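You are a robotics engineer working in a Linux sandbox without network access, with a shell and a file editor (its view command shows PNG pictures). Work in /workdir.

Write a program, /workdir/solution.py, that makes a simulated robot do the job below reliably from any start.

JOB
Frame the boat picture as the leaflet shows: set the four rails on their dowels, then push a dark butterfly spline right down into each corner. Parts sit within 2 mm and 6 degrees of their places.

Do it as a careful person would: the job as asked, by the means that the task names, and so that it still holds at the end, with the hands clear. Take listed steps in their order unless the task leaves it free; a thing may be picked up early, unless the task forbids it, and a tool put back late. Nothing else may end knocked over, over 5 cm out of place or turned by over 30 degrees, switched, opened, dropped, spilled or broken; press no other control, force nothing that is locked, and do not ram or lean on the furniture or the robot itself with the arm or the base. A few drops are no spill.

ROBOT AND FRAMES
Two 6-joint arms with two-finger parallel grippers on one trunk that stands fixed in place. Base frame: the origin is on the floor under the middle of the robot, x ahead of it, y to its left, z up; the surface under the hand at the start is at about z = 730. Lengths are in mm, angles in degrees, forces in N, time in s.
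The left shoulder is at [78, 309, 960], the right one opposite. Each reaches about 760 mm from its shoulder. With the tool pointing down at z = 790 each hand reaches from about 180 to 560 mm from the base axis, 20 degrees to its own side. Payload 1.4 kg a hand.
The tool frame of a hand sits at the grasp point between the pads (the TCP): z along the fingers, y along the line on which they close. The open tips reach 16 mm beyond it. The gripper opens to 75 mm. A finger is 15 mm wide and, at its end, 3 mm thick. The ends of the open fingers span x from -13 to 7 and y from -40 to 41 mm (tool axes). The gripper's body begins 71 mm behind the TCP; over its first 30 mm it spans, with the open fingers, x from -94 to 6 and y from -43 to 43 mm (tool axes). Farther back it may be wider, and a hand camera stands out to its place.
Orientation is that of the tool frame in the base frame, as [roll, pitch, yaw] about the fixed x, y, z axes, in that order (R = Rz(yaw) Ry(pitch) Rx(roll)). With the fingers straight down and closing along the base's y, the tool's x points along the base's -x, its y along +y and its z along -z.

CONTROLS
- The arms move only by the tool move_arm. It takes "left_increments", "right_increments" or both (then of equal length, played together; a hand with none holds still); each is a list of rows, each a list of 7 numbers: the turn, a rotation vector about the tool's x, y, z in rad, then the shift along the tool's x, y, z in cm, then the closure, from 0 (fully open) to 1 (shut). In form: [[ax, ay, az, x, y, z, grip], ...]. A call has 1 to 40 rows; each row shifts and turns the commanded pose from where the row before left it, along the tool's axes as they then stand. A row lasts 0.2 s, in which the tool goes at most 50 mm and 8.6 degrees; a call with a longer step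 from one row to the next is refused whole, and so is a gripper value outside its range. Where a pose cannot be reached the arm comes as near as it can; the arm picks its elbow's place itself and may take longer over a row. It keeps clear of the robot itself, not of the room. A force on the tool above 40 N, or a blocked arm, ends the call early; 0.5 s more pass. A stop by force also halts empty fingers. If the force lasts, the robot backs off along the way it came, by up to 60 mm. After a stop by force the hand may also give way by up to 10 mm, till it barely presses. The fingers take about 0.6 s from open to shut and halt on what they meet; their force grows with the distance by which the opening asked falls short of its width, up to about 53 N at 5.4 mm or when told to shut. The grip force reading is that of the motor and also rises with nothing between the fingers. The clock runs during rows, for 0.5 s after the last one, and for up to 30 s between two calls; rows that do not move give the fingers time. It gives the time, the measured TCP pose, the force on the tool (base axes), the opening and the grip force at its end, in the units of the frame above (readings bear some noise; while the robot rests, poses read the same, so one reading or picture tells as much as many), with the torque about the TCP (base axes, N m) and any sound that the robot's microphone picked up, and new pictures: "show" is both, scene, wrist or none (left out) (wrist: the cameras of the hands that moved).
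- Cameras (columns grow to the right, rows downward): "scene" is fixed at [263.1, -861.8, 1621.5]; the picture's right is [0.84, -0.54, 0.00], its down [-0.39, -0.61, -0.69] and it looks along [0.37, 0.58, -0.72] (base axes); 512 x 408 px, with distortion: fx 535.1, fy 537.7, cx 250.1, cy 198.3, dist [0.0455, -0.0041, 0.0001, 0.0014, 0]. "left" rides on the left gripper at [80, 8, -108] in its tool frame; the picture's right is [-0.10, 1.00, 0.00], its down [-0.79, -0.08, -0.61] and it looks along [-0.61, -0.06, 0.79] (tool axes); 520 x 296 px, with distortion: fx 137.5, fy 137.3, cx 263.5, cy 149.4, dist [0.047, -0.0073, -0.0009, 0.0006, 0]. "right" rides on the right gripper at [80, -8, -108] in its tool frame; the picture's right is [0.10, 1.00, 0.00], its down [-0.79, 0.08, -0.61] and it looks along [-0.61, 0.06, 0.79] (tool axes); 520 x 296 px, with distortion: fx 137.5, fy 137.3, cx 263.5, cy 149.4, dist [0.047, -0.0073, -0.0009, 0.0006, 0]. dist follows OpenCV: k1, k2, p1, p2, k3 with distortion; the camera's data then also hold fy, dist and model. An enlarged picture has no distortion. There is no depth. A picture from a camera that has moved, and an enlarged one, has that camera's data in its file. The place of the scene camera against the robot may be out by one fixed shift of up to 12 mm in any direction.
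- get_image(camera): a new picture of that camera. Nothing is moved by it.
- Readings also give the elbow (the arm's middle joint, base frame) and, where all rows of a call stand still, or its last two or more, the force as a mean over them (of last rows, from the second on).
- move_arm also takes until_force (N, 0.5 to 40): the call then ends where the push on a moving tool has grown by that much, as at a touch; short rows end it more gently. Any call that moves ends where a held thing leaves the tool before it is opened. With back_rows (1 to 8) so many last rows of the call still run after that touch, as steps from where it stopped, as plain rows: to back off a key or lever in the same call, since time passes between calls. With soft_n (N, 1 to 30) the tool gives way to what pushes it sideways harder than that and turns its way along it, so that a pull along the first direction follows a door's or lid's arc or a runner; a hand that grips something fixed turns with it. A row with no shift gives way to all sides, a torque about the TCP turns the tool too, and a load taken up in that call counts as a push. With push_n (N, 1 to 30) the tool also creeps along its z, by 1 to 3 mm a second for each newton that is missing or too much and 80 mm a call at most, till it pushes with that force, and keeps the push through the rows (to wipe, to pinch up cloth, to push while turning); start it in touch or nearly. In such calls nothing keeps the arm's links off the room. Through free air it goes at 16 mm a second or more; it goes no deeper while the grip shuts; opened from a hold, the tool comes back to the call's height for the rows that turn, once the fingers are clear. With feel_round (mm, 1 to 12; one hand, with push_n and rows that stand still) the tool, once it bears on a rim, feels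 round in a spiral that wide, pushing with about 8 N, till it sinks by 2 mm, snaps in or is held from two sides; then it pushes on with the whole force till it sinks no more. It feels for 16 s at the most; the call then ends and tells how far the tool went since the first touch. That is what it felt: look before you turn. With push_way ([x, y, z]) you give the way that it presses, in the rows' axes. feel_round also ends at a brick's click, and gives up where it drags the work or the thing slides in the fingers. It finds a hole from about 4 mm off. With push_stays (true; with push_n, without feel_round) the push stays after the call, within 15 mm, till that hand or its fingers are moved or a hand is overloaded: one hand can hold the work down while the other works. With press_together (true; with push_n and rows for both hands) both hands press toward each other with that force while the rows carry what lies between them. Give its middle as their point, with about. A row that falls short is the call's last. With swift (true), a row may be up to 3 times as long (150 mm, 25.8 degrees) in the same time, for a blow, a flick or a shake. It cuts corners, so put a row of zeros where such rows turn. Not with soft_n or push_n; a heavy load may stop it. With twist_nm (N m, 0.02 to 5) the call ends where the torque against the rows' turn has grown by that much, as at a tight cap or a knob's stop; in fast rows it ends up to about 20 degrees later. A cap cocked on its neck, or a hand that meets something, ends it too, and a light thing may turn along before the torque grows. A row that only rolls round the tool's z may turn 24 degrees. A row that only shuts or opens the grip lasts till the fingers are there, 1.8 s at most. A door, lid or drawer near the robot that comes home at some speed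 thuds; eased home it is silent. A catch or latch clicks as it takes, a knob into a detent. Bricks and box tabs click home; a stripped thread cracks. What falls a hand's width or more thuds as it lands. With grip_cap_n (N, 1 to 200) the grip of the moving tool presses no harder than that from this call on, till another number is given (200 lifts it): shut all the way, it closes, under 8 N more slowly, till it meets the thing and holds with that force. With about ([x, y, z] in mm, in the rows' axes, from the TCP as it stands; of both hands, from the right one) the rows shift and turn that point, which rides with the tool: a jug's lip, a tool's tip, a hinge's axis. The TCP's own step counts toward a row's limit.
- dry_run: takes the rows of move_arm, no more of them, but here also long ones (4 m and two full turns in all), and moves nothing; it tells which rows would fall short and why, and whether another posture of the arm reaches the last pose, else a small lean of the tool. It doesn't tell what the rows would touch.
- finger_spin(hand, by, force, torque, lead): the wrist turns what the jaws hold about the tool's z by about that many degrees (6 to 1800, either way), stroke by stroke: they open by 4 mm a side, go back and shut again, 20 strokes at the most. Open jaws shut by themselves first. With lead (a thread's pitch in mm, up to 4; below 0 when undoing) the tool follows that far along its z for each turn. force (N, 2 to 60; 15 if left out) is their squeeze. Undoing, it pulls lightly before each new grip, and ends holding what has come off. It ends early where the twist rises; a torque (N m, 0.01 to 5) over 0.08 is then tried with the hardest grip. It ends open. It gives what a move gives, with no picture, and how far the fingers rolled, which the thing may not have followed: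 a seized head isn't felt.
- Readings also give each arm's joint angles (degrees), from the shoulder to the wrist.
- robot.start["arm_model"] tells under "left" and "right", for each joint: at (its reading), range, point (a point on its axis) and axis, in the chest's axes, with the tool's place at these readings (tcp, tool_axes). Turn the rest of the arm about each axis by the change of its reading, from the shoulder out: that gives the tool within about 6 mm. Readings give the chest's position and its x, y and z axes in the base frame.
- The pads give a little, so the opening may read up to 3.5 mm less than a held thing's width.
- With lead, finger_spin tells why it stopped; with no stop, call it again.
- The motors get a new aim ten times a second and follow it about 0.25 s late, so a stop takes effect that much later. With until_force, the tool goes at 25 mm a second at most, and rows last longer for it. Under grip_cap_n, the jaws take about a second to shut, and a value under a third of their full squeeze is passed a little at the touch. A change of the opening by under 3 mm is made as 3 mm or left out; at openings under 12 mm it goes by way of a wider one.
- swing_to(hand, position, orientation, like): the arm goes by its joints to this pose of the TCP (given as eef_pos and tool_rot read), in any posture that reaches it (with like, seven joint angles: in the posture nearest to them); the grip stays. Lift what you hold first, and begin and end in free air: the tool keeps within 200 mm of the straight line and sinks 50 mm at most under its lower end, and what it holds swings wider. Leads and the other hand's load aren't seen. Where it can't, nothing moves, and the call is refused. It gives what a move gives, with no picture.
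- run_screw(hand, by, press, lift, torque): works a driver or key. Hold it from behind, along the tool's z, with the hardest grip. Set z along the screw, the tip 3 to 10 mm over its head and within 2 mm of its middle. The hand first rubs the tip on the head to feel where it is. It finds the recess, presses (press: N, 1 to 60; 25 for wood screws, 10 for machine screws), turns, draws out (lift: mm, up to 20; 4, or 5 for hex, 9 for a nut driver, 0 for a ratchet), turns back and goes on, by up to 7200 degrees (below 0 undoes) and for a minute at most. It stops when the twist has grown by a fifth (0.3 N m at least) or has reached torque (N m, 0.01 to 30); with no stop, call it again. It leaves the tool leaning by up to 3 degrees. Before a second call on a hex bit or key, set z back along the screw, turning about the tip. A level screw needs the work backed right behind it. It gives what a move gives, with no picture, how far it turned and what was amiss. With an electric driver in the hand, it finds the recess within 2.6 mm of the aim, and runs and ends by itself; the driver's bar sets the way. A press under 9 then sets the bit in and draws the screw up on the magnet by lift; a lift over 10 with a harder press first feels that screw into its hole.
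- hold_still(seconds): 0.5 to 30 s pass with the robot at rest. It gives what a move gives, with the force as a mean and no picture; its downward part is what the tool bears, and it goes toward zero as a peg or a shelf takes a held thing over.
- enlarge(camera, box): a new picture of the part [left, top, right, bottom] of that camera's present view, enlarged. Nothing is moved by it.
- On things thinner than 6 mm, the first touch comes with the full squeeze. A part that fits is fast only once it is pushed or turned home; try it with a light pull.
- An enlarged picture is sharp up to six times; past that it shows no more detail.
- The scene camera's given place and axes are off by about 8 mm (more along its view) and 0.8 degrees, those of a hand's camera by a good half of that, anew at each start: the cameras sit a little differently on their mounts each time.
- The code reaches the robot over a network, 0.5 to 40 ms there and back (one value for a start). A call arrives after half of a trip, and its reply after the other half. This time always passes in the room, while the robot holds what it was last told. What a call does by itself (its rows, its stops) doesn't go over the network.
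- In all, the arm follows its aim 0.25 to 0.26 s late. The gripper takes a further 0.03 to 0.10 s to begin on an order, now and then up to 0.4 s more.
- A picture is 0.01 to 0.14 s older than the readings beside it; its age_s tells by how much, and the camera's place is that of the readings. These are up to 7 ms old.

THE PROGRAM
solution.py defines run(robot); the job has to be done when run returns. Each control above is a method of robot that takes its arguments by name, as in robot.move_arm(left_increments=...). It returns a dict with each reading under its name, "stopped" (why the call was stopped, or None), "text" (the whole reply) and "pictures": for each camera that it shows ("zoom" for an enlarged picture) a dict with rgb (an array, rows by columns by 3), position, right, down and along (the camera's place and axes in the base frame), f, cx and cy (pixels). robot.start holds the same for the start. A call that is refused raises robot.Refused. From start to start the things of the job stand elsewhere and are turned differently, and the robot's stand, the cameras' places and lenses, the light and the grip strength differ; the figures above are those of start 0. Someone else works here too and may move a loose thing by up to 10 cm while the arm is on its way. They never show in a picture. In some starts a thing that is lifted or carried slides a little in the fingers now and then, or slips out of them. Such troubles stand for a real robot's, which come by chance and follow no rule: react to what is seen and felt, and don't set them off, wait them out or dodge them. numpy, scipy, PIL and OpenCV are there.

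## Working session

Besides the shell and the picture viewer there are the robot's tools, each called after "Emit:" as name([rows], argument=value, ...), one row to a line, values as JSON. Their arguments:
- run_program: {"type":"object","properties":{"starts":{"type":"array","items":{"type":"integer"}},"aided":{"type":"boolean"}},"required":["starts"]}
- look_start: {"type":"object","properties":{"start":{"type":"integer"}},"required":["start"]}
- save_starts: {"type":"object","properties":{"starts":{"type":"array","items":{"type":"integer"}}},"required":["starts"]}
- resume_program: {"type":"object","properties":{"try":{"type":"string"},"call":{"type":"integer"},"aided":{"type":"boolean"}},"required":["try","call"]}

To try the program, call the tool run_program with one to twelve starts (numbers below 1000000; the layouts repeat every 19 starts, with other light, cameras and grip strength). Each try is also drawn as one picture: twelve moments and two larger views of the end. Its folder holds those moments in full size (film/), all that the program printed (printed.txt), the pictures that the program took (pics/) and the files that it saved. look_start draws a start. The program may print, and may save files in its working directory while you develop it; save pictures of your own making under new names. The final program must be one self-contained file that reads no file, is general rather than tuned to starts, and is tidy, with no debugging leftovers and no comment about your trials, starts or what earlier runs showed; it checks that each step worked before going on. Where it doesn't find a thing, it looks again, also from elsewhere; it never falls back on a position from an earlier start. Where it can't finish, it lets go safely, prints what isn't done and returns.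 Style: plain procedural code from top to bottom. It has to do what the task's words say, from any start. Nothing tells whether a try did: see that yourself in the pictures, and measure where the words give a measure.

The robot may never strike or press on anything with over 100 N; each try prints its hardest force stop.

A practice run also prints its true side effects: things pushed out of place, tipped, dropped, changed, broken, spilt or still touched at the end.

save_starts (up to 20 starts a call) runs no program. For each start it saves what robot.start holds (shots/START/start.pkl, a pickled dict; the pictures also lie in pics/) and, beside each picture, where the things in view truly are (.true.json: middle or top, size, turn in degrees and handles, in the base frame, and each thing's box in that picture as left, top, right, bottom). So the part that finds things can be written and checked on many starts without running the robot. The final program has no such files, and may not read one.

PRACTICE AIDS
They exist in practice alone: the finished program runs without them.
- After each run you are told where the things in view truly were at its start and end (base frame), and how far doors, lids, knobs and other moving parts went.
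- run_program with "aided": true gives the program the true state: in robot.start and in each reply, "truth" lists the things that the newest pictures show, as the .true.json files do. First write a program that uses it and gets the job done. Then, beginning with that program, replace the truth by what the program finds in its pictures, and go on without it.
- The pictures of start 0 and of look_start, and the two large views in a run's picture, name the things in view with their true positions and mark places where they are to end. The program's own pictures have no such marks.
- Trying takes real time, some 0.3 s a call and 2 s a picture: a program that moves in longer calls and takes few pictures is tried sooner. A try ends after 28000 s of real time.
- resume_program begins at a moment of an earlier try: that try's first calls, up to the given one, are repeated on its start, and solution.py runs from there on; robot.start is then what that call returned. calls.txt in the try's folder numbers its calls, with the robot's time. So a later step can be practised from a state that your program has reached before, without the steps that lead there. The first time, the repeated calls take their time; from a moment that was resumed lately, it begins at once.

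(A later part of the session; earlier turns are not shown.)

Emit:
run_program(starts=[300,301,302,303,304,305,306,307,308,309,310,311])

```text
start 300: the program ran to its end; ended at 999 s after 866 calls; force stops 0; side effects: none; picture: runs/031_start300/film.png
truly, at the start (base frame, mm): boat picture middle [634.0, -48.0, 744.0], turned 35.0 degrees; long rail middle [641.0, 323.0, 746.0], turned -69.0 degrees; short rail middle [575.0, 287.0, 746.0], turned -66.0 degrees; butterfly spline middle [467.0, 367.0, 751.0], turned -121.0 degrees; butterfly spline middle [477.0, 227.0, 751.0], turned 51.0 degrees; long rail middle [642.0, -378.0, 746.0], turned 81.0 degrees; short rail middle [570.0, -356.0, 746.0], turned 84.0 degrees; butterfly spline middle [417.0, -200.0, 742.0], turned 175.0 degrees; butterfly spline middle [345.0, -322.0, 742.0], turned -104.0 degrees; left rail board middle [566.0, 294.0, 734.0], turned -69.0 degrees; right rail board middle [563.0, -365.0, 734.0], turned -99.0 degrees
truly, at the end (base frame, mm): boat picture middle [384.0, 31.0, 744.0], turned 107.0 degrees; long rail middle [458.0, 53.0, 751.0], turned 107.0 degrees; short rail middle [357.0, 123.0, 751.0], turned -164.0 degrees; butterfly spline middle [286.0, 100.0, 756.0], turned -118.0 degrees; butterfly spline middle [428.0, 141.0, 756.0], turned 152.0 degrees; long rail middle [310.0, 9.0, 751.0], turned -73.0 degrees; short rail middle [411.0, -61.0, 751.0], turned 16.0 degrees; butterfly spline middle [339.0, -79.0, 756.0], turned 152.0 degrees; butterfly spline middle [482.0, -37.0, 756.0], turned -119.0 degrees; right rail board middle [563.0, -365.0, 734.0], turned -99.0 degrees; left rail board middle [562.0, 300.0, 734.0], turned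 -71.0 degrees
A long rail slipped out of the left hand.
The picture is framed.

start 301: the program ran to its end; ended at 983 s after 784 calls; force stops 0; side effects: none; picture: runs/031_start301/film.png
truly, at the start (base frame, mm): boat picture middle [625.0, 35.0, 744.0], turned -16.0 degrees; long rail middle [648.0, 341.0, 746.0], turned 76.0 degrees; short rail middle [587.0, 305.0, 746.0], turned -96.0 degrees; butterfly spline middle [451.0, 399.0, 741.0], turned -88.0 degrees; butterfly spline middle [483.0, 241.0, 751.0], turned 77.0 degrees; long rail middle [678.0, -290.0, 746.0], turned 90.0 degrees; short rail middle [554.0, -227.0, 746.0], turned -19.0 degrees; butterfly spline middle [372.0, -156.0, 742.0], turned 86.0 degrees; butterfly spline middle [528.0, -310.0, 751.0], turned -5.0 degrees; left rail board middle [583.0, 315.0, 734.0], turned -99.0 degrees; right rail board middle [598.0, -290.0, 734.0], turned -90.0 degrees
truly, at the end (base frame, mm): boat picture middle [380.0, 10.0, 744.0], turned 11.0 degrees; long rail middle [365.0, 86.0, 751.0], turned -170.0 degrees; short rail middle [474.0, 28.0, 751.0], turned 101.0 degrees; butterfly spline middle [274.0, 66.0, 756.0], turned -124.0 degrees; butterfly spline middle [457.0, 100.0, 756.0], turned 146.0 degrees; long rail middle [394.0, -66.0, 751.0], turned 10.0 degrees; short rail middle [285.0, -7.0, 751.0], turned -79.0 degrees; butterfly spline middle [302.0, -80.0, 756.0], turned 145.0 degrees; butterfly spline middle [485.0, -45.0, 756.0], turned 55.0 degrees; left rail board middle [583.0, 315.0, 734.0], turned -99.0 degrees; right rail board middle [598.0, -290.0, 734.0], turned -90.0 degrees
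The picture is framed.

start 302: the program ran to its end; ended at 1069 s after 877 calls; force stops 0; side effects: none; picture: runs/031_start302/film.png
truly, at the start (base frame, mm): boat picture middle [552.0, 92.0, 744.0], turned -150.0 degrees; long rail middle [628.0, 429.0, 746.0], turned -77.0 degrees; short rail middle [557.0, 402.0, 746.0], turned -74.0 degrees; butterfly spline middle [477.0, 414.0, 751.0], turned -67.0 degrees; butterfly spline middle [418.0, 248.0, 742.0], turned -178.0 degrees; long rail middle [625.0, -188.0, 746.0], turned 91.0 degrees; short rail middle [552.0, -238.0, 746.0], turned -77.0 degrees; butterfly spline middle [435.0, -176.0, 751.0], turned 26.0 degrees; butterfly spline middle [475.0, -211.0, 751.0], turned -4.0 degrees; left rail board middle [550.0, 411.0, 734.0], turned -77.0 degrees; right rail board middle [545.0, -190.0, 734.0], turned -89.0 degrees
truly, at the end (base frame, mm): boat picture middle [385.0, 45.0, 744.0], turned -86.0 degrees; long rail middle [462.0, 50.0, 751.0], turned 94.0 degrees; short rail middle [378.0, 140.0, 751.0], turned -176.0 degrees; butterfly spline middle [451.0, 143.0, 756.0], turned -41.0 degrees; butterfly spline middle [304.0, 132.0, 756.0], turned -131.0 degrees; long rail middle [308.0, 39.0, 751.0], turned -86.0 degrees; short rail middle [392.0, -51.0, 751.0], turned 4.0 degrees; butterfly spline middle [318.0, -54.0, 756.0], turned 139.0 degrees; butterfly spline middle [465.0, -43.0, 756.0], turned -131.0 degrees; left rail board middle [550.0, 411.0, 734.0], turned -77.0 degrees; right rail board middle [545.0, -190.0, 734.0], turned -89.0 degrees
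The picture is framed.

start 303: the program ran to its end; ended at 1108 s after 971 calls; force stops 0; side effects: none; picture: runs/031_start303/film.png
truly, at the start (base frame, mm): boat picture middle [693.0, -18.0, 744.0], turned -88.0 degrees; long rail middle [677.0, 291.0, 746.0], turned -87.0 degrees; short rail middle [567.0, 291.0, 746.0], turned -100.0 degrees; butterfly spline middle [434.0, 299.0, 742.0], turned -65.0 degrees; butterfly spline middle [485.0, 142.0, 742.0], turned 34.0 degrees; long rail middle [654.0, -383.0, 746.0], turned -118.0 degrees; short rail middle [592.0, -309.0, 746.0], turned 80.0 degrees; butterfly spline middle [498.0, -226.0, 751.0], turned -119.0 degrees; butterfly spline middle [512.0, -322.0, 751.0], turned -18.0 degrees; left rail board middle [597.0, 286.0, 734.0], turned -87.0 degrees; right rail board middle [585.0, -318.0, 734.0], turned -103.0 degrees
truly, at the end (base frame, mm): boat picture middle [378.0, 15.0, 744.0], turned -76.0 degrees; long rail middle [453.0, 34.0, 751.0], turned 104.0 degrees; short rail middle [354.0, 108.0, 751.0], turned -166.0 degrees; butterfly spline middle [283.0, 87.0, 756.0], turned -121.0 degrees; butterfly spline middle [427.0, 123.0, 756.0], turned 149.0 degrees; long rail middle [303.0, -3.0, 751.0], turned -76.0 degrees; short rail middle [401.0, -78.0, 751.0], turned 14.0 degrees; butterfly spline middle [328.0, -93.0, 756.0], turned -31.0 degrees; butterfly spline middle [473.0, -56.0, 756.0], turned -121.0 degrees; right rail board middle [585.0, -318.0, 734.0], turned -103.0 degrees; left rail board middle [597.0, 286.0, 734.0], turned -87.0 degrees
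The picture is framed.

start 304: the program ran to its end; ended at 900 s after 791 calls; force stops 0; side effects: none; picture: runs/031_start304/film.png
truly, at the start (base frame, mm): boat picture middle [614.0, -62.0, 744.0], turned -165.0 degrees; long rail middle [628.0, 230.0, 746.0], turned -90.0 degrees; short rail middle [553.0, 220.0, 746.0], turned -87.0 degrees; butterfly spline middle [478.0, 250.0, 751.0], turned -80.0 degrees; butterfly spline middle [366.0, 134.0, 742.0], turned 4.0 degrees; long rail middle [614.0, -413.0, 746.0], turned 98.0 degrees; short rail middle [541.0, -347.0, 746.0], turned 82.0 degrees; butterfly spline middle [455.0, -240.0, 751.0], turned 49.0 degrees; butterfly spline middle [458.0, -346.0, 751.0], turned -131.0 degrees; left rail board middle [548.0, 230.0, 734.0], turned -90.0 degrees; right rail board middle [534.0, -356.0, 734.0], turned -101.0 degrees
truly, at the end (base frame, mm): boat picture middle [367.0, 2.0, 744.0], turned -173.0 degrees; long rail middle [358.0, 78.0, 751.0], turned -173.0 degrees; short rail middle [462.0, 13.0, 751.0], turned 97.0 degrees; butterfly spline middle [266.0, 65.0, 756.0], turned -128.0 degrees; butterfly spline middle [451.0, 85.0, 756.0], turned 142.0 degrees; long rail middle [376.0, -75.0, 751.0], turned 7.0 degrees; short rail middle [272.0, -9.0, 751.0], turned -83.0 degrees; butterfly spline middle [283.0, -83.0, 756.0], turned 142.0 degrees; butterfly spline middle [468.0, -61.0, 756.0], turned -128.0 degrees; right rail board middle [534.0, -356.0, 734.0], turned -101.0 degrees; left rail board middle [548.0, 230.0, 734.0], turned -90.0 degrees
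The picture is framed.

start 305: the program ran to its end; ended at 1036 s after 981 calls; force stops 0; side effects: none; picture: runs/031_start305/film.png
truly, at the start (base frame, mm): boat picture middle [552.0, 42.0, 744.0], turned 86.0 degrees; long rail middle [665.0, 442.0, 744.0], turned -59.0 degrees; short rail middle [538.0, 368.0, 746.0], turned -86.0 degrees; butterfly spline middle [463.0, 397.0, 751.0], turned -79.0 degrees; butterfly spline middle [415.0, 333.0, 751.0], turned 113.0 degrees; long rail middle [661.0, -296.0, 744.0], turned 103.0 degrees; short rail middle [518.0, -257.0, 746.0], turned -92.0 degrees; butterfly spline middle [440.0, -154.0, 751.0], turned 65.0 degrees; butterfly spline middle [447.0, -318.0, 751.0], turned -171.0 degrees; right rail board middle [530.0, -264.0, 734.0], turned -89.0 degrees; left rail board middle [533.0, 378.0, 734.0], turned -89.0 degrees
truly, at the end (base frame, mm): boat picture middle [398.0, 35.0, 744.0], turned 101.0 degrees; long rail middle [474.0, 50.0, 751.0], turned 102.0 degrees; short rail middle [379.0, 129.0, 751.0], turned -169.0 degrees; butterfly spline middle [452.0, 140.0, 756.0], turned -34.0 degrees; butterfly spline middle [307.0, 112.0, 756.0], turned 56.0 degrees; long rail middle [322.0, 20.0, 751.0], turned -79.0 degrees; short rail middle [417.0, -59.0, 751.0], turned 11.0 degrees; butterfly spline middle [490.0, -42.0, 756.0], turned -124.0 degrees; butterfly spline middle [344.0, -71.0, 756.0], turned -34.0 degrees; left rail board middle [533.0, 378.0, 734.0], turned -89.0 degrees; right rail board middle [530.0, -264.0, 734.0], turned -89.0 degrees
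The picture is framed.

start 306: the program ran to its end; ended at 987 s after 769 calls; force stops 0; side effects: none; picture: runs/031_start306/film.png
truly, at the start (base frame, mm): boat picture middle [714.0, 91.0, 744.0], turned -84.0 degrees; long rail middle [694.0, 408.0, 745.0], turned 75.0 degrees; short rail middle [569.0, 378.0, 746.0], turned -95.0 degrees; butterfly spline middle [499.0, 419.0, 751.0], turned -88.0 degrees; butterfly spline middle [482.0, 302.0, 751.0], turned -62.0 degrees; long rail middle [646.0, -264.0, 746.0], turned -64.0 degrees; short rail middle [548.0, -194.0, 746.0], turned -88.0 degrees; butterfly spline middle [463.0, -168.0, 751.0], turned -51.0 degrees; butterfly spline middle [465.0, -217.0, 751.0], turned -75.0 degrees; right rail board middle [560.0, -217.0, 734.0], turned -93.0 degrees
truly, at the end (base frame, mm): boat picture middle [381.0, 42.0, 744.0], turned -85.0 degrees; long rail middle [458.0, 49.0, 751.0], turned 95.0 degrees; short rail middle [372.0, 138.0, 751.0], turned -175.0 degrees; butterfly spline middle [299.0, 128.0, 756.0], turned -130.0 degrees; butterfly spline middle [446.0, 141.0, 756.0], turned -39.0 degrees; long rail middle [304.0, 35.0, 751.0], turned -85.0 degrees; short rail middle [389.0, -54.0, 751.0], turned 5.0 degrees; butterfly spline middle [315.0, -58.0, 756.0], turned -40.0 degrees; butterfly spline middle [463.0, -43.0, 756.0], turned -130.0 degrees; left rail board middle [566.0, 389.0, 734.0], turned -98.0 degrees; right rail board middle [560.0, -217.0, 734.0], turned -93.0 degrees
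The picture is framed.

start 307: the program ran to its end; ended at 981 s after 866 calls; force stops 0; side effects: none; picture: runs/031_start307/film.png
truly, at the start (base frame, mm): boat picture middle [535.0, 149.0, 744.0], turned -101.0 degrees; long rail middle [659.0, 471.0, 744.0], turned -131.0 degrees; short rail middle [512.0, 447.0, 746.0], turned 77.0 degrees; butterfly spline middle [454.0, 484.0, 751.0], turned -85.0 degrees; butterfly spline middle [414.0, 396.0, 751.0], turned -91.0 degrees; long rail middle [618.0, -203.0, 746.0], turned 75.0 degrees; short rail middle [548.0, -174.0, 746.0], turned 78.0 degrees; butterfly spline middle [409.0, -4.0, 742.0], turned -44.0 degrees; butterfly spline middle [468.0, -183.0, 751.0], turned -20.0 degrees; left rail board middle [522.0, 457.0, 734.0], turned -95.0 degrees; right rail board middle [541.0, -182.0, 734.0], turned -105.0 degrees
truly, at the end (base frame, mm): boat picture middle [385.0, 52.0, 744.0], turned -130.0 degrees; long rail middle [326.0, 102.0, 751.0], turned -130.0 degrees; short rail middle [447.0, 126.0, 751.0], turned 140.0 degrees; butterfly spline middle [388.0, 171.0, 756.0], turned -175.0 degrees; butterfly spline middle [501.0, 75.0, 756.0], turned -85.0 degrees; long rail middle [443.0, 2.0, 751.0], turned 50.0 degrees; short rail middle [322.0, -21.0, 751.0], turned -40.0 degrees; butterfly spline middle [268.0, 29.0, 756.0], turned -86.0 degrees; butterfly spline middle [381.0, -67.0, 756.0], turned 4.0 degrees; left rail board middle [522.0, 457.0, 734.0], turned -95.0 degrees; right rail board middle [541.0, -182.0, 734.0], turned -105.0 degrees
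The picture is framed.

start 308: the program ran to its end; ended at 1043 s after 879 calls; force stops 0; side effects: none; picture: runs/031_start308/film.png
truly, at the start (base frame, mm): boat picture middle [611.0, 88.0, 744.0], turned 10.0 degrees; long rail middle [628.0, 380.0, 746.0], turned -90.0 degrees; short rail middle [519.0, 384.0, 746.0], turned -93.0 degrees; butterfly spline middle [478.0, 400.0, 751.0], turned -80.0 degrees; butterfly spline middle [382.0, 316.0, 742.0], turned -53.0 degrees; long rail middle [625.0, -233.0, 746.0], turned 95.0 degrees; short rail middle [550.0, -230.0, 746.0], turned 98.0 degrees; butterfly spline middle [355.0, -117.0, 742.0], turned -74.0 degrees; butterfly spline middle [477.0, -265.0, 751.0], turned 0.0 degrees; left rail board middle [548.0, 380.0, 734.0], turned -90.0 degrees; right rail board middle [546.0, -240.0, 734.0], turned -85.0 degrees
truly, at the end (base frame, mm): boat picture middle [382.0, 29.0, 744.0], turned 94.0 degrees; long rail middle [459.0, 33.0, 751.0], turned 94.0 degrees; short rail middle [376.0, 124.0, 751.0], turned -176.0 degrees; butterfly spline middle [450.0, 126.0, 756.0], turned -42.0 degrees; butterfly spline middle [303.0, 117.0, 756.0], turned -132.0 degrees; long rail middle [306.0, 24.0, 751.0], turned -86.0 degrees; short rail middle [389.0, -67.0, 751.0], turned 3.0 degrees; butterfly spline middle [314.0, -68.0, 756.0], turned -41.0 degrees; butterfly spline middle [462.0, -59.0, 756.0], turned -132.0 degrees; left rail board middle [548.0, 380.0, 734.0], turned -90.0 degrees; right rail board middle [546.0, -240.0, 734.0], turned -85.0 degrees
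A long rail slipped out of the right hand.
The picture is framed.

start 309: the program ran to its end; ended at 895 s after 733 calls; force stops 0; side effects: none; picture: runs/031_start309/film.png
truly, at the start (base frame, mm): boat picture middle [516.0, 19.0, 744.0], turned -90.0 degrees; long rail middle [646.0, 333.0, 746.0], turned 59.0 degrees; short rail middle [488.0, 391.0, 746.0], turned -173.0 degrees; butterfly spline middle [437.0, 295.0, 751.0], turned -23.0 degrees; butterfly spline middle [416.0, 203.0, 751.0], turned 46.0 degrees; long rail middle [604.0, -277.0, 746.0], turned 90.0 degrees; short rail middle [529.0, -267.0, 746.0], turned 93.0 degrees; butterfly spline middle [424.0, -181.0, 751.0], turned 69.0 degrees; butterfly spline middle [454.0, -297.0, 751.0], turned -5.0 degrees; left rail board middle [523.0, 297.0, 734.0], turned -96.0 degrees; right rail board middle [524.0, -277.0, 734.0], turned -90.0 degrees
truly, at the end (base frame, mm): boat picture middle [392.0, -20.0, 744.0], turned -109.0 degrees; long rail middle [319.0, 6.0, 751.0], turned -109.0 degrees; short rail middle [423.0, 71.0, 751.0], turned 161.0 degrees; butterfly spline middle [352.0, 93.0, 756.0], turned -154.0 degrees; butterfly spline middle [492.0, 44.0, 756.0], turned 116.0 degrees; long rail middle [465.0, -45.0, 751.0], turned 71.0 degrees; short rail middle [361.0, -111.0, 751.0], turned -20.0 degrees; butterfly spline middle [292.0, -83.0, 756.0], turned 117.0 degrees; butterfly spline middle [432.0, -132.0, 756.0], turned 26.0 degrees; left rail board middle [523.0, 297.0, 734.0], turned -96.0 degrees; right rail board middle [524.0, -278.0, 734.0], turned -90.0 degrees
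The picture is framed.

start 310: the program ran to its end; ended at 849 s after 733 calls; force stops 0; side effects: none; picture: runs/031_start310/film.png
truly, at the start (base frame, mm): boat picture middle [579.0, 69.0, 744.0], turned 80.0 degrees; long rail middle [597.0, 434.0, 746.0], turned -1.0 degrees; short rail middle [493.0, 290.0, 746.0], turned -33.0 degrees; butterfly spline middle [463.0, 388.0, 751.0], turned -79.0 degrees; butterfly spline middle [387.0, 238.0, 742.0], turned -92.0 degrees; long rail middle [629.0, -258.0, 746.0], turned 78.0 degrees; short rail middle [545.0, -257.0, 746.0], turned 77.0 degrees; butterfly spline middle [457.0, -143.0, 751.0], turned -170.0 degrees; butterfly spline middle [464.0, -265.0, 751.0], turned -21.0 degrees; right rail board middle [537.0, -265.0, 734.0], turned -106.0 degrees; left rail board middle [534.0, 370.0, 734.0], turned -89.0 degrees
truly, at the end (base frame, mm): boat picture middle [373.0, 47.0, 744.0], turned 96.0 degrees; long rail middle [449.0, 55.0, 751.0], turned 96.0 degrees; short rail middle [363.0, 143.0, 751.0], turned -175.0 degrees; butterfly spline middle [437.0, 147.0, 756.0], turned -39.0 degrees; butterfly spline middle [289.0, 133.0, 756.0], turned -129.0 degrees; long rail middle [296.0, 39.0, 751.0], turned -84.0 degrees; short rail middle [382.0, -48.0, 751.0], turned 6.0 degrees; butterfly spline middle [308.0, -53.0, 756.0], turned -39.0 degrees; butterfly spline middle [455.0, -38.0, 756.0], turned -129.0 degrees; left rail board middle [534.0, 370.0, 734.0], turned -89.0 degrees; right rail board middle [537.0, -265.0, 734.0], turned -106.0 degrees
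The picture is framed.

start 311: the program ran to its end; ended at 956 s after 764 calls; force stops 0; side effects: none; picture: runs/031_start311/film.png
truly, at the start (base frame, mm): boat picture middle [501.0, 116.0, 744.0], turned -165.0 degrees; long rail middle [604.0, 444.0, 746.0], turned 82.0 degrees; short rail middle [534.0, 393.0, 746.0], turned -77.0 degrees; butterfly spline middle [455.0, 410.0, 751.0], turned -70.0 degrees; butterfly spline middle [455.0, 315.0, 751.0], turned -141.0 degrees; long rail middle [628.0, -190.0, 746.0], turned 90.0 degrees; short rail middle [558.0, -202.0, 746.0], turned -82.0 degrees; butterfly spline middle [409.0, -91.0, 736.0], turned -93.0 degrees; butterfly spline middle [479.0, -185.0, 751.0], turned 179.0 degrees; left rail board middle [528.0, 402.0, 734.0], turned -80.0 degrees; right rail board middle [548.0, -190.0, 734.0], turned -90.0 degrees
truly, at the end (base frame, mm): boat picture middle [392.0, 34.0, 744.0], turned -173.0 degrees; long rail middle [382.0, 111.0, 751.0], turned -173.0 degrees; short rail middle [487.0, 46.0, 751.0], turned 98.0 degrees; butterfly spline middle [474.0, 119.0, 756.0], turned -38.0 degrees; butterfly spline middle [290.0, 96.0, 756.0], turned -128.0 degrees; long rail middle [402.0, -43.0, 751.0], turned 7.0 degrees; short rail middle [296.0, 22.0, 751.0], turned -83.0 degrees; butterfly spline middle [494.0, -28.0, 756.0], turned -129.0 degrees; butterfly spline middle [309.0, -51.0, 756.0], turned -37.0 degrees; left rail board middle [528.0, 402.0, 734.0], turned -80.0 degrees; right rail board middle [548.0, -190.0, 734.0], turned -90.0 degrees
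The picture is framed.
```

```bash
cd /workdir && cmp solution.py sol.py && cmp solution.py ver/031.py && wc -l solution.py && python lint.py; ls
```

```text
1984 solution.py
unused top: ['run'] dups: set()
unused in picture_edges {'view'}
unused in finger_edges {'eye', 'coarse'}
undefined x top
undefined y top
undefined z top
undefined sx top
undefined sy top
undefined i top
undefined j top
undefined a top
undefined kind top
undefined yaw top
undefined pitch top
undefined roll top
undefined back top
undefined front top
undefined thickness top
attrs never read {None}
lines 1984 longest 120 over 120: 0
[]
b1.py
b2.py
b3.py
ba.py
d1.py
dev_tail.py
dg.py
dump.py
dv.py
e10.py
e11.py
e12.py
e13.py
e14.py
e15.py
e16.py
e17.py
e18.py
e19.py
e2.py
e3.py
e4.py
e5.py
e6.py
e7.py
e8.py
e9.py
ed.py
fl.py
g1.py
g10.py
g11.py
g2.py
g3.py
g4.py
g5.py
g6.py
g7.py
g8.py
g9.py
grab.py
h1.py
j1.py
k1.py
k2.py
kin.py
lay.py
ld.py
lint.py
lu.py
m1.py
m2.py
mk.sh
nt.sh
p1.py
p2.py
p3.py
pic.py
pics
q1.py
q10.py
q2.py
q3.py
q4.py
q5.py
q6.py
q7.py
q8.py
q9.py
replay.py
res.py
rp.py
runs
sheet.py
shots
sol.py
solution.py
src
st.py
st2.py
st3.py
st4.py
stage1.py
stage2.py
start0
state.py
t1.py
t2.py
t3.py
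t4.py
t5.py
t6.py
t7.py
t8.py
t9.py
trk.py
tw.py
v
ver
w1.py
w2.py
w3.py
w4.py
w5.py
w6.py
xlib.py
y1.py
y2.py
y3.py
y4.py
y5.py
y6.py
```

```bash
cd /workdir && sed -n 1,400p solution.py
```

```text
"""Frame the boat picture: four rails onto their dowels, then a spline into each corner.

Lengths are in mm and angles in degrees. Poses are 4 x 4 matrices in the base frame.
Everything is found with the hand cameras, by fitting the edges of the parts' shapes.
"""
import functools
import itertools
import math
from types import SimpleNamespace

import cv2
import numpy as np
from scipy.ndimage import gaussian_filter1d

HANDS = ("left", "right")
SIDE = {"left": 1, "right": -1}

# The robot and all that is learnt about the scene during one run.
W = SimpleNamespace()


# ---------------------------------------------------------------- poses

def rx(deg):
    c, s = math.cos(math.radians(deg)), math.sin(math.radians(deg))
    return np.array([[1, 0, 0], [0, c, -s], [0, s, c]])


def ry(deg):
    c, s = math.cos(math.radians(deg)), math.sin(math.radians(deg))
    return np.array([[c, 0, s], [0, 1, 0], [-s, 0, c]])


def rz(deg):
    c, s = math.cos(math.radians(deg)), math.sin(math.radians(deg))
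    return np.array([[c, -s, 0], [s, c, 0], [0, 0, 1]])


def pose(R=None, p=(0, 0, 0)):
    T = np.eye(4)
    if R is not None:
        T[:3, :3] = R
    T[:3, 3] = p
    return T


def inv(T):
    return pose(T[:3, :3].T, -T[:3, :3].T @ T[:3, 3])


def apply(T, points):
    return np.asarray(points, float) @ T[:3, :3].T + T[:3, 3]


def shifted(T, by):
    return pose(T[:3, :3], T[:3, 3] + by)


def raised(T, by):
    return shifted(T, (0, 0, by))


def from_vector(v):
    """Pose from a shift and a rotation vector (rad)."""
    return pose(cv2.Rodrigues(np.array(v[3:], float))[0], v[:3])


def to_vector(T):
    R = T[:3, :3]
    axis = np.array([R[2, 1] - R[1, 2], R[0, 2] - R[2, 0], R[1, 0] - R[0, 1]]) / 2
    sine = np.linalg.norm(axis)
    return np.r_[T[:3, 3], axis * math.atan2(sine, (np.trace(R) - 1) / 2) / max(sine, 1e-12)]


def apart(A, B):
    """Distance and angle between two poses."""
    cosine = (np.trace(A[:3, :3].T @ B[:3, :3]) - 1) / 2
    return np.linalg.norm(A[:3, 3] - B[:3, 3]), math.degrees(math.acos(np.clip(cosine, -1, 1)))


def bearing(v):
    return math.degrees(math.atan2(v[1], v[0]))


def tilt(v):
    """Angle between a line and the vertical."""
    return math.degrees(math.atan2(math.hypot(v[0], v[1]), abs(v[2])))


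def flat(v):
    return np.array([v[0], v[1], 0.0])


def unit(v):
    return np.asarray(v, float) / max(np.linalg.norm(v), 1e-9)


def lined_up(R, axis, way):
    """Axes turned a little, so that one of them lies along a way."""
    return cv2.Rodrigues(np.cross(R[:, axis], way) * np.sign(R[:, axis] @ way))[0] @ R


def pointing_down(yaw, pitch=0, roll=0):
    """Tool axes with x along yaw; a positive pitch brings the camera's side down."""
    return rz(yaw) @ rx(180 + roll) @ ry(-pitch)


# ---------------------------------------------------------------- arms

UPPER_ARM, FOREARM, WRIST = 264.0, np.array([-60.0, 0, 245]), 74.0
FLANGE_TO_TCP = np.array([44, 0, 166.3])
STRAIGHTEST = 36.0       # the least angle that the elbow is given, so that the arm is never stretched out
FULL_OPENING = 75.0


def arm_base(hand):
    return W.chest + (60, 300 * SIDE[hand], 0)


def forward(hand, q):
    """Tool pose for the six joint angles."""
    R = rz(q[0])
    p = arm_base(hand) + R[:, 0] * 20
    R = R @ ry(q[1])
    p = p + R[:, 2] * UPPER_ARM
    R = R @ ry(q[2])
    p = p + R @ FOREARM
    R = R @ ry(q[3])
    p = p + R[:, 2] * WRIST
    R = R @ rx(q[4]) @ rz(q[5])
    return pose(R, p + R @ FLANGE_TO_TCP)


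def joints_for(hand, T):
    """Joint angles for a tool pose; beyond the arm's length the elbow's angle goes on falling."""
    w = T[:3, 3] - T[:3, :3] @ FLANGE_TO_TCP - arm_base(hand)
    swing = bearing(w)
    M = rz(-swing) @ T[:3, :3]
    dip = math.atan2(M[0, 2], M[2, 2]) % (2 * math.pi)
    u = math.hypot(w[0], w[1]) - 20 - WRIST * math.sin(dip)
    v = w[2] - WRIST * math.cos(dip)
    fore = math.hypot(FOREARM[0], FOREARM[2])
    cosine = (u * u + v * v - UPPER_ARM ** 2 - fore ** 2) / (2 * UPPER_ARM * fore)
    bend = math.acos(max(cosine, -1)) if cosine < 1 else 1 - cosine
    shoulder = math.atan2(u, v) - math.atan2(fore * math.sin(bend), UPPER_ARM + fore * math.cos(bend))
    elbow = bend + math.atan2(-FOREARM[0], FOREARM[2])
    side = math.asin(max(-1, min(1, -M[1, 2])))
    return np.r_[swing, np.degrees([shoulder, elbow, dip - shoulder - elbow, side, math.atan2(M[1, 0], M[1, 1])])]


def seat_error(hand, errors):
    """How the arm's base is shifted and tilted. Its errors are six joint offsets, a shift and a tilt."""
    base = pose(None, arm_base(hand))
    return base @ pose(rx(errors[9]) @ ry(errors[10]), errors[6:9]) @ inv(base)


def set_errors(hand, errors):
    W.errors[hand], W.unseat[hand] = errors, inv(seat_error(hand, errors))


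def corrected(hand, read, q, errors):
    """The true pose of a tool that is read, or commanded, at a pose with the joint angles q."""
    return seat_error(hand, errors) @ forward(hand, q + errors[:6]) @ inv(forward(hand, q)) @ read


def motor_angles(hand, T):
    return joints_for(hand, W.unseat[hand] @ T) - W.errors[hand][:6]


def slack(hand, T):
    """How many degrees the joints have to spare at a pose; below zero it is out of reach."""
    q = motor_angles(hand, T)
    return min(q[2] - W.straightest[hand] - 1, 150 - q[2], 85 - abs(q[3]), 70 - abs(q[4]), 115 - abs(q[5]))


def call(name, **arguments):
    """Use one of the robot's controls. Gives its reply, or None if it is refused."""
    try:
        reply = getattr(W.robot, name)(**arguments)
    except W.robot.Refused as refusal:
        print(f"The robot refused {name}: {refusal}")
        return None
    if "t" in reply:
        W.now = reply
    return reply


def read_pose(hand):
    roll, pitch, yaw = W.now[hand + "_tool_rot"]
    return pose(rz(yaw) @ ry(pitch) @ rx(roll), W.now[hand + "_eef_pos"])


def read_joints(hand):
    a, s = W.now[hand + "_joint angles"], -SIDE[hand]
    return np.array([s * a[0], a[1], a[3], a[4], s * (a[5] - 90), s * a[6]])


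def tool_pose(hand):
    return corrected(hand, read_pose(hand), read_joints(hand), W.errors[hand])


def aimed_pose(hand):
    return corrected(hand, W.aim[hand], joints_for(hand, W.aim[hand]), W.errors[hand])


def opening(hand):
    return W.now[hand + "_gripper_width"]


def play(hand, aims, rest=1):
    """Command the aims row by row. False if the robot stopped early or fell short."""
    rows, at = [], W.aim[hand]
    for aim in aims:
        v = to_vector(inv(at) @ aim)
        rows.append([*map(float, v[3:]), *map(float, v[:3] / 10), W.closure[hand]])
        at = aim
    rows += [[0.0] * 6 + [W.closure[hand]]] * rest
    for first in range(0, len(rows), 40):
        reply = call("move_arm", **{hand + "_increments": rows[first:first + 40]})
        if reply is None or reply["stopped"] or "out of reach" in reply["text"]:
            take_bearings(hand)
            return False
    W.aim[hand] = at
    return True


def take_bearings(hand):
    """After a halt the commanded pose isn't known, so command a pose outright, with the elbow well bent."""
    elbow = read_joints(hand)[2]
    if W.now.get("stopped") and elbow < W.straightest[hand] + 1:
        W.straightest[hand] = float(np.clip(elbow + 4, W.straightest[hand], STRAIGHTEST + 8))
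    call("hold_still", seconds=0.5)
    W.aim[hand] = attainable(hand, read_pose(hand))
    reply = call("swing_to", hand=hand, position=W.aim[hand][:3, 3].tolist(), orientation=W.now[hand + "_tool_rot"],
                 like=W.now[hand + "_joint angles"])
    if reply is None or reply["stopped"]:
        W.aim[hand] = read_pose(hand)


def attainable(hand, aim):
    """An aim, drawn in toward the arm and turned back from the wrist's stop as far as the joints need."""
    inward = -rz(joints_for(hand, aim)[0])[:, 0]
    for shift in np.arange(0, 90, 0.5):
        q = joints_for(hand, shifted(aim, shift * inward))
        if q[2] > W.straightest[hand] - 0.01 and q[3] < 87:
            return forward(hand, np.r_[q[:5], np.clip(q[5], -116.5, 116.5)])
    return aim


def path_to(hand, start, goal, speed):
    """Aims from start to goal: the wrist swings round the arm's base and the tool's height changes evenly."""
    goal = attainable(hand, goal)
    q0, q1 = joints_for(hand, start), joints_for(hand, goal)
    base = arm_base(hand)
    r0, r1 = (np.linalg.norm((apply(T, -FLANGE_TO_TCP) - base)[:2]) for T in (start, goal))
    count = max(1, math.ceil(apart(start, goal)[0] / speed))
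    while True:
        aims = []
        for s in np.arange(1, count) / count:
            q = q0 + s * (q1 - q0)
            R = forward(hand, q)[:3, :3]
            p = base + rz(q[0])[:, 0] * (r0 + s * (r1 - r0)) + R @ FLANGE_TO_TCP
            aims.append(attainable(hand, pose(R, (p[0], p[1], start[2, 3] + s * (goal[2, 3] - start[2, 3])))))
        aims.append(goal)
        steps = [apart(a, b) for a, b in zip([start] + aims, aims)]
        excess = max(max(d / 45, angle / min(8, speed / 4 + 1)) for d, angle in steps)
        if excess <= 1 or count > 150:
            return aims
        count = math.ceil(count * excess)


def move(hand, *goals, speed=30, rest=1):
    """Take the tool through the goals, at so many mm a row."""
    aims = [W.aim[hand]]
    for goal in goals:
        q = motor_angles(hand, goal)
        q[2] = max(q[2], 20)
        aims += path_to(hand, aims[-1], forward(hand, q), speed)
    return play(hand, aims[1:], rest)


def nudge(hand, goal):
    """Shift the aim toward what the tool still lacks to a goal nearby. The last few mm count
    half, because the joints make up part of them by themselves."""
    lack = to_vector(inv(tool_pose(hand)) @ goal)
    lack[:3] -= 0.45 * np.clip(lack[:3], -4, 4)
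    lack[3:] *= 0.7
    return play(hand, path_to(hand, W.aim[hand], W.aim[hand] @ from_vector(lack), 6))


def settle(hand, goal, within=1.0):
    """Make up for friction and sag until the tool is at a goal. False if something is in its way."""
    for step in range(6):
        distance, angle = apart(tool_pose(hand), goal)
        if max(distance, angle) < within + 0.3 * max(step - 1, 0):
            return True
        if not nudge(hand, goal) or apart(tool_pose(hand), aimed_pose(hand))[0] > 11:
            return False
    return apart(tool_pose(hand), goal)[0] < 5


def push(hand, shift, speed=8, rest=1):
    """Shift the aim, whatever the tool meets."""
    return play(hand, path_to(hand, W.aim[hand], shifted(W.aim[hand], shift), speed), rest)


def lift(hand, by, speed=8):
    return push(hand, (0, 0, by), speed)


def slide(hand, shift):
    """Drag what the fingers have along the table, then ease off the pull."""
    start, aim = tool_pose(hand)[:3, 3], W.aim[hand]
    for _ in range(int(np.linalg.norm(shift) / 22) + 3):
        lack = start + shift - tool_pose(hand)[:3, 3]
        step = flat(lack) * min(1, 22 / max(np.linalg.norm(lack), 1)) + (0, 0, 0.6 * lack[2])
        if np.linalg.norm(lack) < 4:
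            break
        if not push(hand, step, rest=0):
            return
    eased = shifted(aim, flat(tool_pose(hand)[:3, 3] - start) + (0, 0, (W.aim[hand] - aim)[2, 3]))
    play(hand, path_to(hand, W.aim[hand], eased, 8))


def set_opening(hand, width):
    W.closure[hand] = float(np.clip(1 - width / FULL_OPENING, 0, 1))
    play(hand, [], rest=3)


# ---------------------------------------------------------------- pictures and edge fitting

ANY, DARK, YELLOW = 0, 1, 2      # kinds of edge: any contrast, dark inside, yellow inside

# Corners of a finger in the tool frame, with y counted outward from its pad.
FINGER_OUTLINE = np.array([(-49.1, 1.8, -35), (-10.4, -0.3, 11.8), (3.6, 0.1, 16), (4.5, 2.9, 16),
                           (5.1, 7.6, -12.6), (5.5, 23.9, -52)])
FINGER_HULL = np.vstack([FINGER_OUTLINE, [(5.5, 0, -64), (5.5, 27, -64), (-70, 0, -64), (-10.4, 3, 11.8)]])
PALM_HULL = np.array([(x, y, z) for x in (7, -94) for y in (-52, 52) for z in (-57, -75)], float)


def camera_pose(picture):
    return pose(np.array([picture["right"], picture["down"], picture["along"]]).T, picture["position"])


def finger(points, sign, width):
    return (points + (0, width / 2, 0)) * (1, sign, 1)


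def pixels(view, points):
    """Pixels of points that are given in the camera's frame."""
    return points[:, :2] / np.maximum(points[:, 2:], 1) * view.f + view.centre


def project(view, points):
    return pixels(view, apply(inv(view.T), points))


def cast(view, pixel, z):
    """Where the ray through a pixel meets the level z."""
    ray = view.T[:3, :3] @ np.r_[(pixel - view.centre) / view.f, 1]
    return view.T[:3, 3] + ray * (z - view.T[2, 3]) / min(ray[2], -1e-3)


def fill_hull(mask, points, value=1):
    corners = cv2.convexHull(np.round(np.clip(points, -5000, 5000) * 8).astype(np.int32))
    cv2.fillConvexPoly(mask, corners, value, shift=3)


def snap(hand, points):
    """An enlarged picture from a hand's camera that holds the given points."""
    raw = W.robot.start["pictures"][hand]
    height, width = raw["rgb"].shape[:2]
    seen = apply(inv(tool_pose(hand) @ W.mount[hand]), points)
    slant = seen[:, :2] / np.maximum(seen[:, 2:], 10)
    slant *= 1 + 0.04 * np.minimum((slant ** 2).sum(1, keepdims=True), 2)
    spots = np.clip(slant * raw["f"] + (raw["cx"], raw["cy"]), 0, (width, height))
    size = np.array([width, height]) * np.clip((np.ptp(spots, axis=0) / (width, height)).max(), 1 / 6, 0.8)
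    corner = np.clip((spots.min(0) + spots.max(0) - size) / 2, 0, (width, height) - size)
    box = [int(round(v)) for v in (*corner, *(corner + size))]
    picture = call("enlarge", camera=hand, box=box)["pictures"]["zoom"]
    view = SimpleNamespace(hand=hand, rgb=picture["rgb"], f=picture["f"], width=opening(hand),
                           centre=np.array([picture["cx"], picture["cy"]]) - 0.5,
                           light=(picture["rgb"].astype(np.float32) / 255) ** 2.2,
                           read=read_pose(hand), joints=read_joints(hand), tool=tool_pose(hand))
    view.T = view.tool @ W.mount[hand]
    view.covered = np.zeros(view.rgb.shape[:2], np.uint8)
    for hull in (finger(FINGER_HULL, 1, view.width), finger(FINGER_HULL, -1, view.width), PALM_HULL):
        fill_hull(view.covered, pixels(view, apply(inv(W.mount[hand]), hull)))
    view.covered = cv2.dilate(view.covered, np.ones((7, 7), np.uint8))
    return view


def line(a, b, spacing, kind=ANY, trim=1.0):
    """Edge samples from a to b: rows of point, direction and kind."""
    a, b = np.array(a, float), np.array(b, float)
    length = np.linalg.norm(b - a)
    count = max(1, round((length - 2 * trim) / spacing))
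    along = trim + (np.arange(count) + 0.5) / count * (length - 2 * trim)
    way = (b - a) / length
    return np.c_[a + along[:, None] * way, np.tile(way, (count, 1)), np.full(count, kind)]
```

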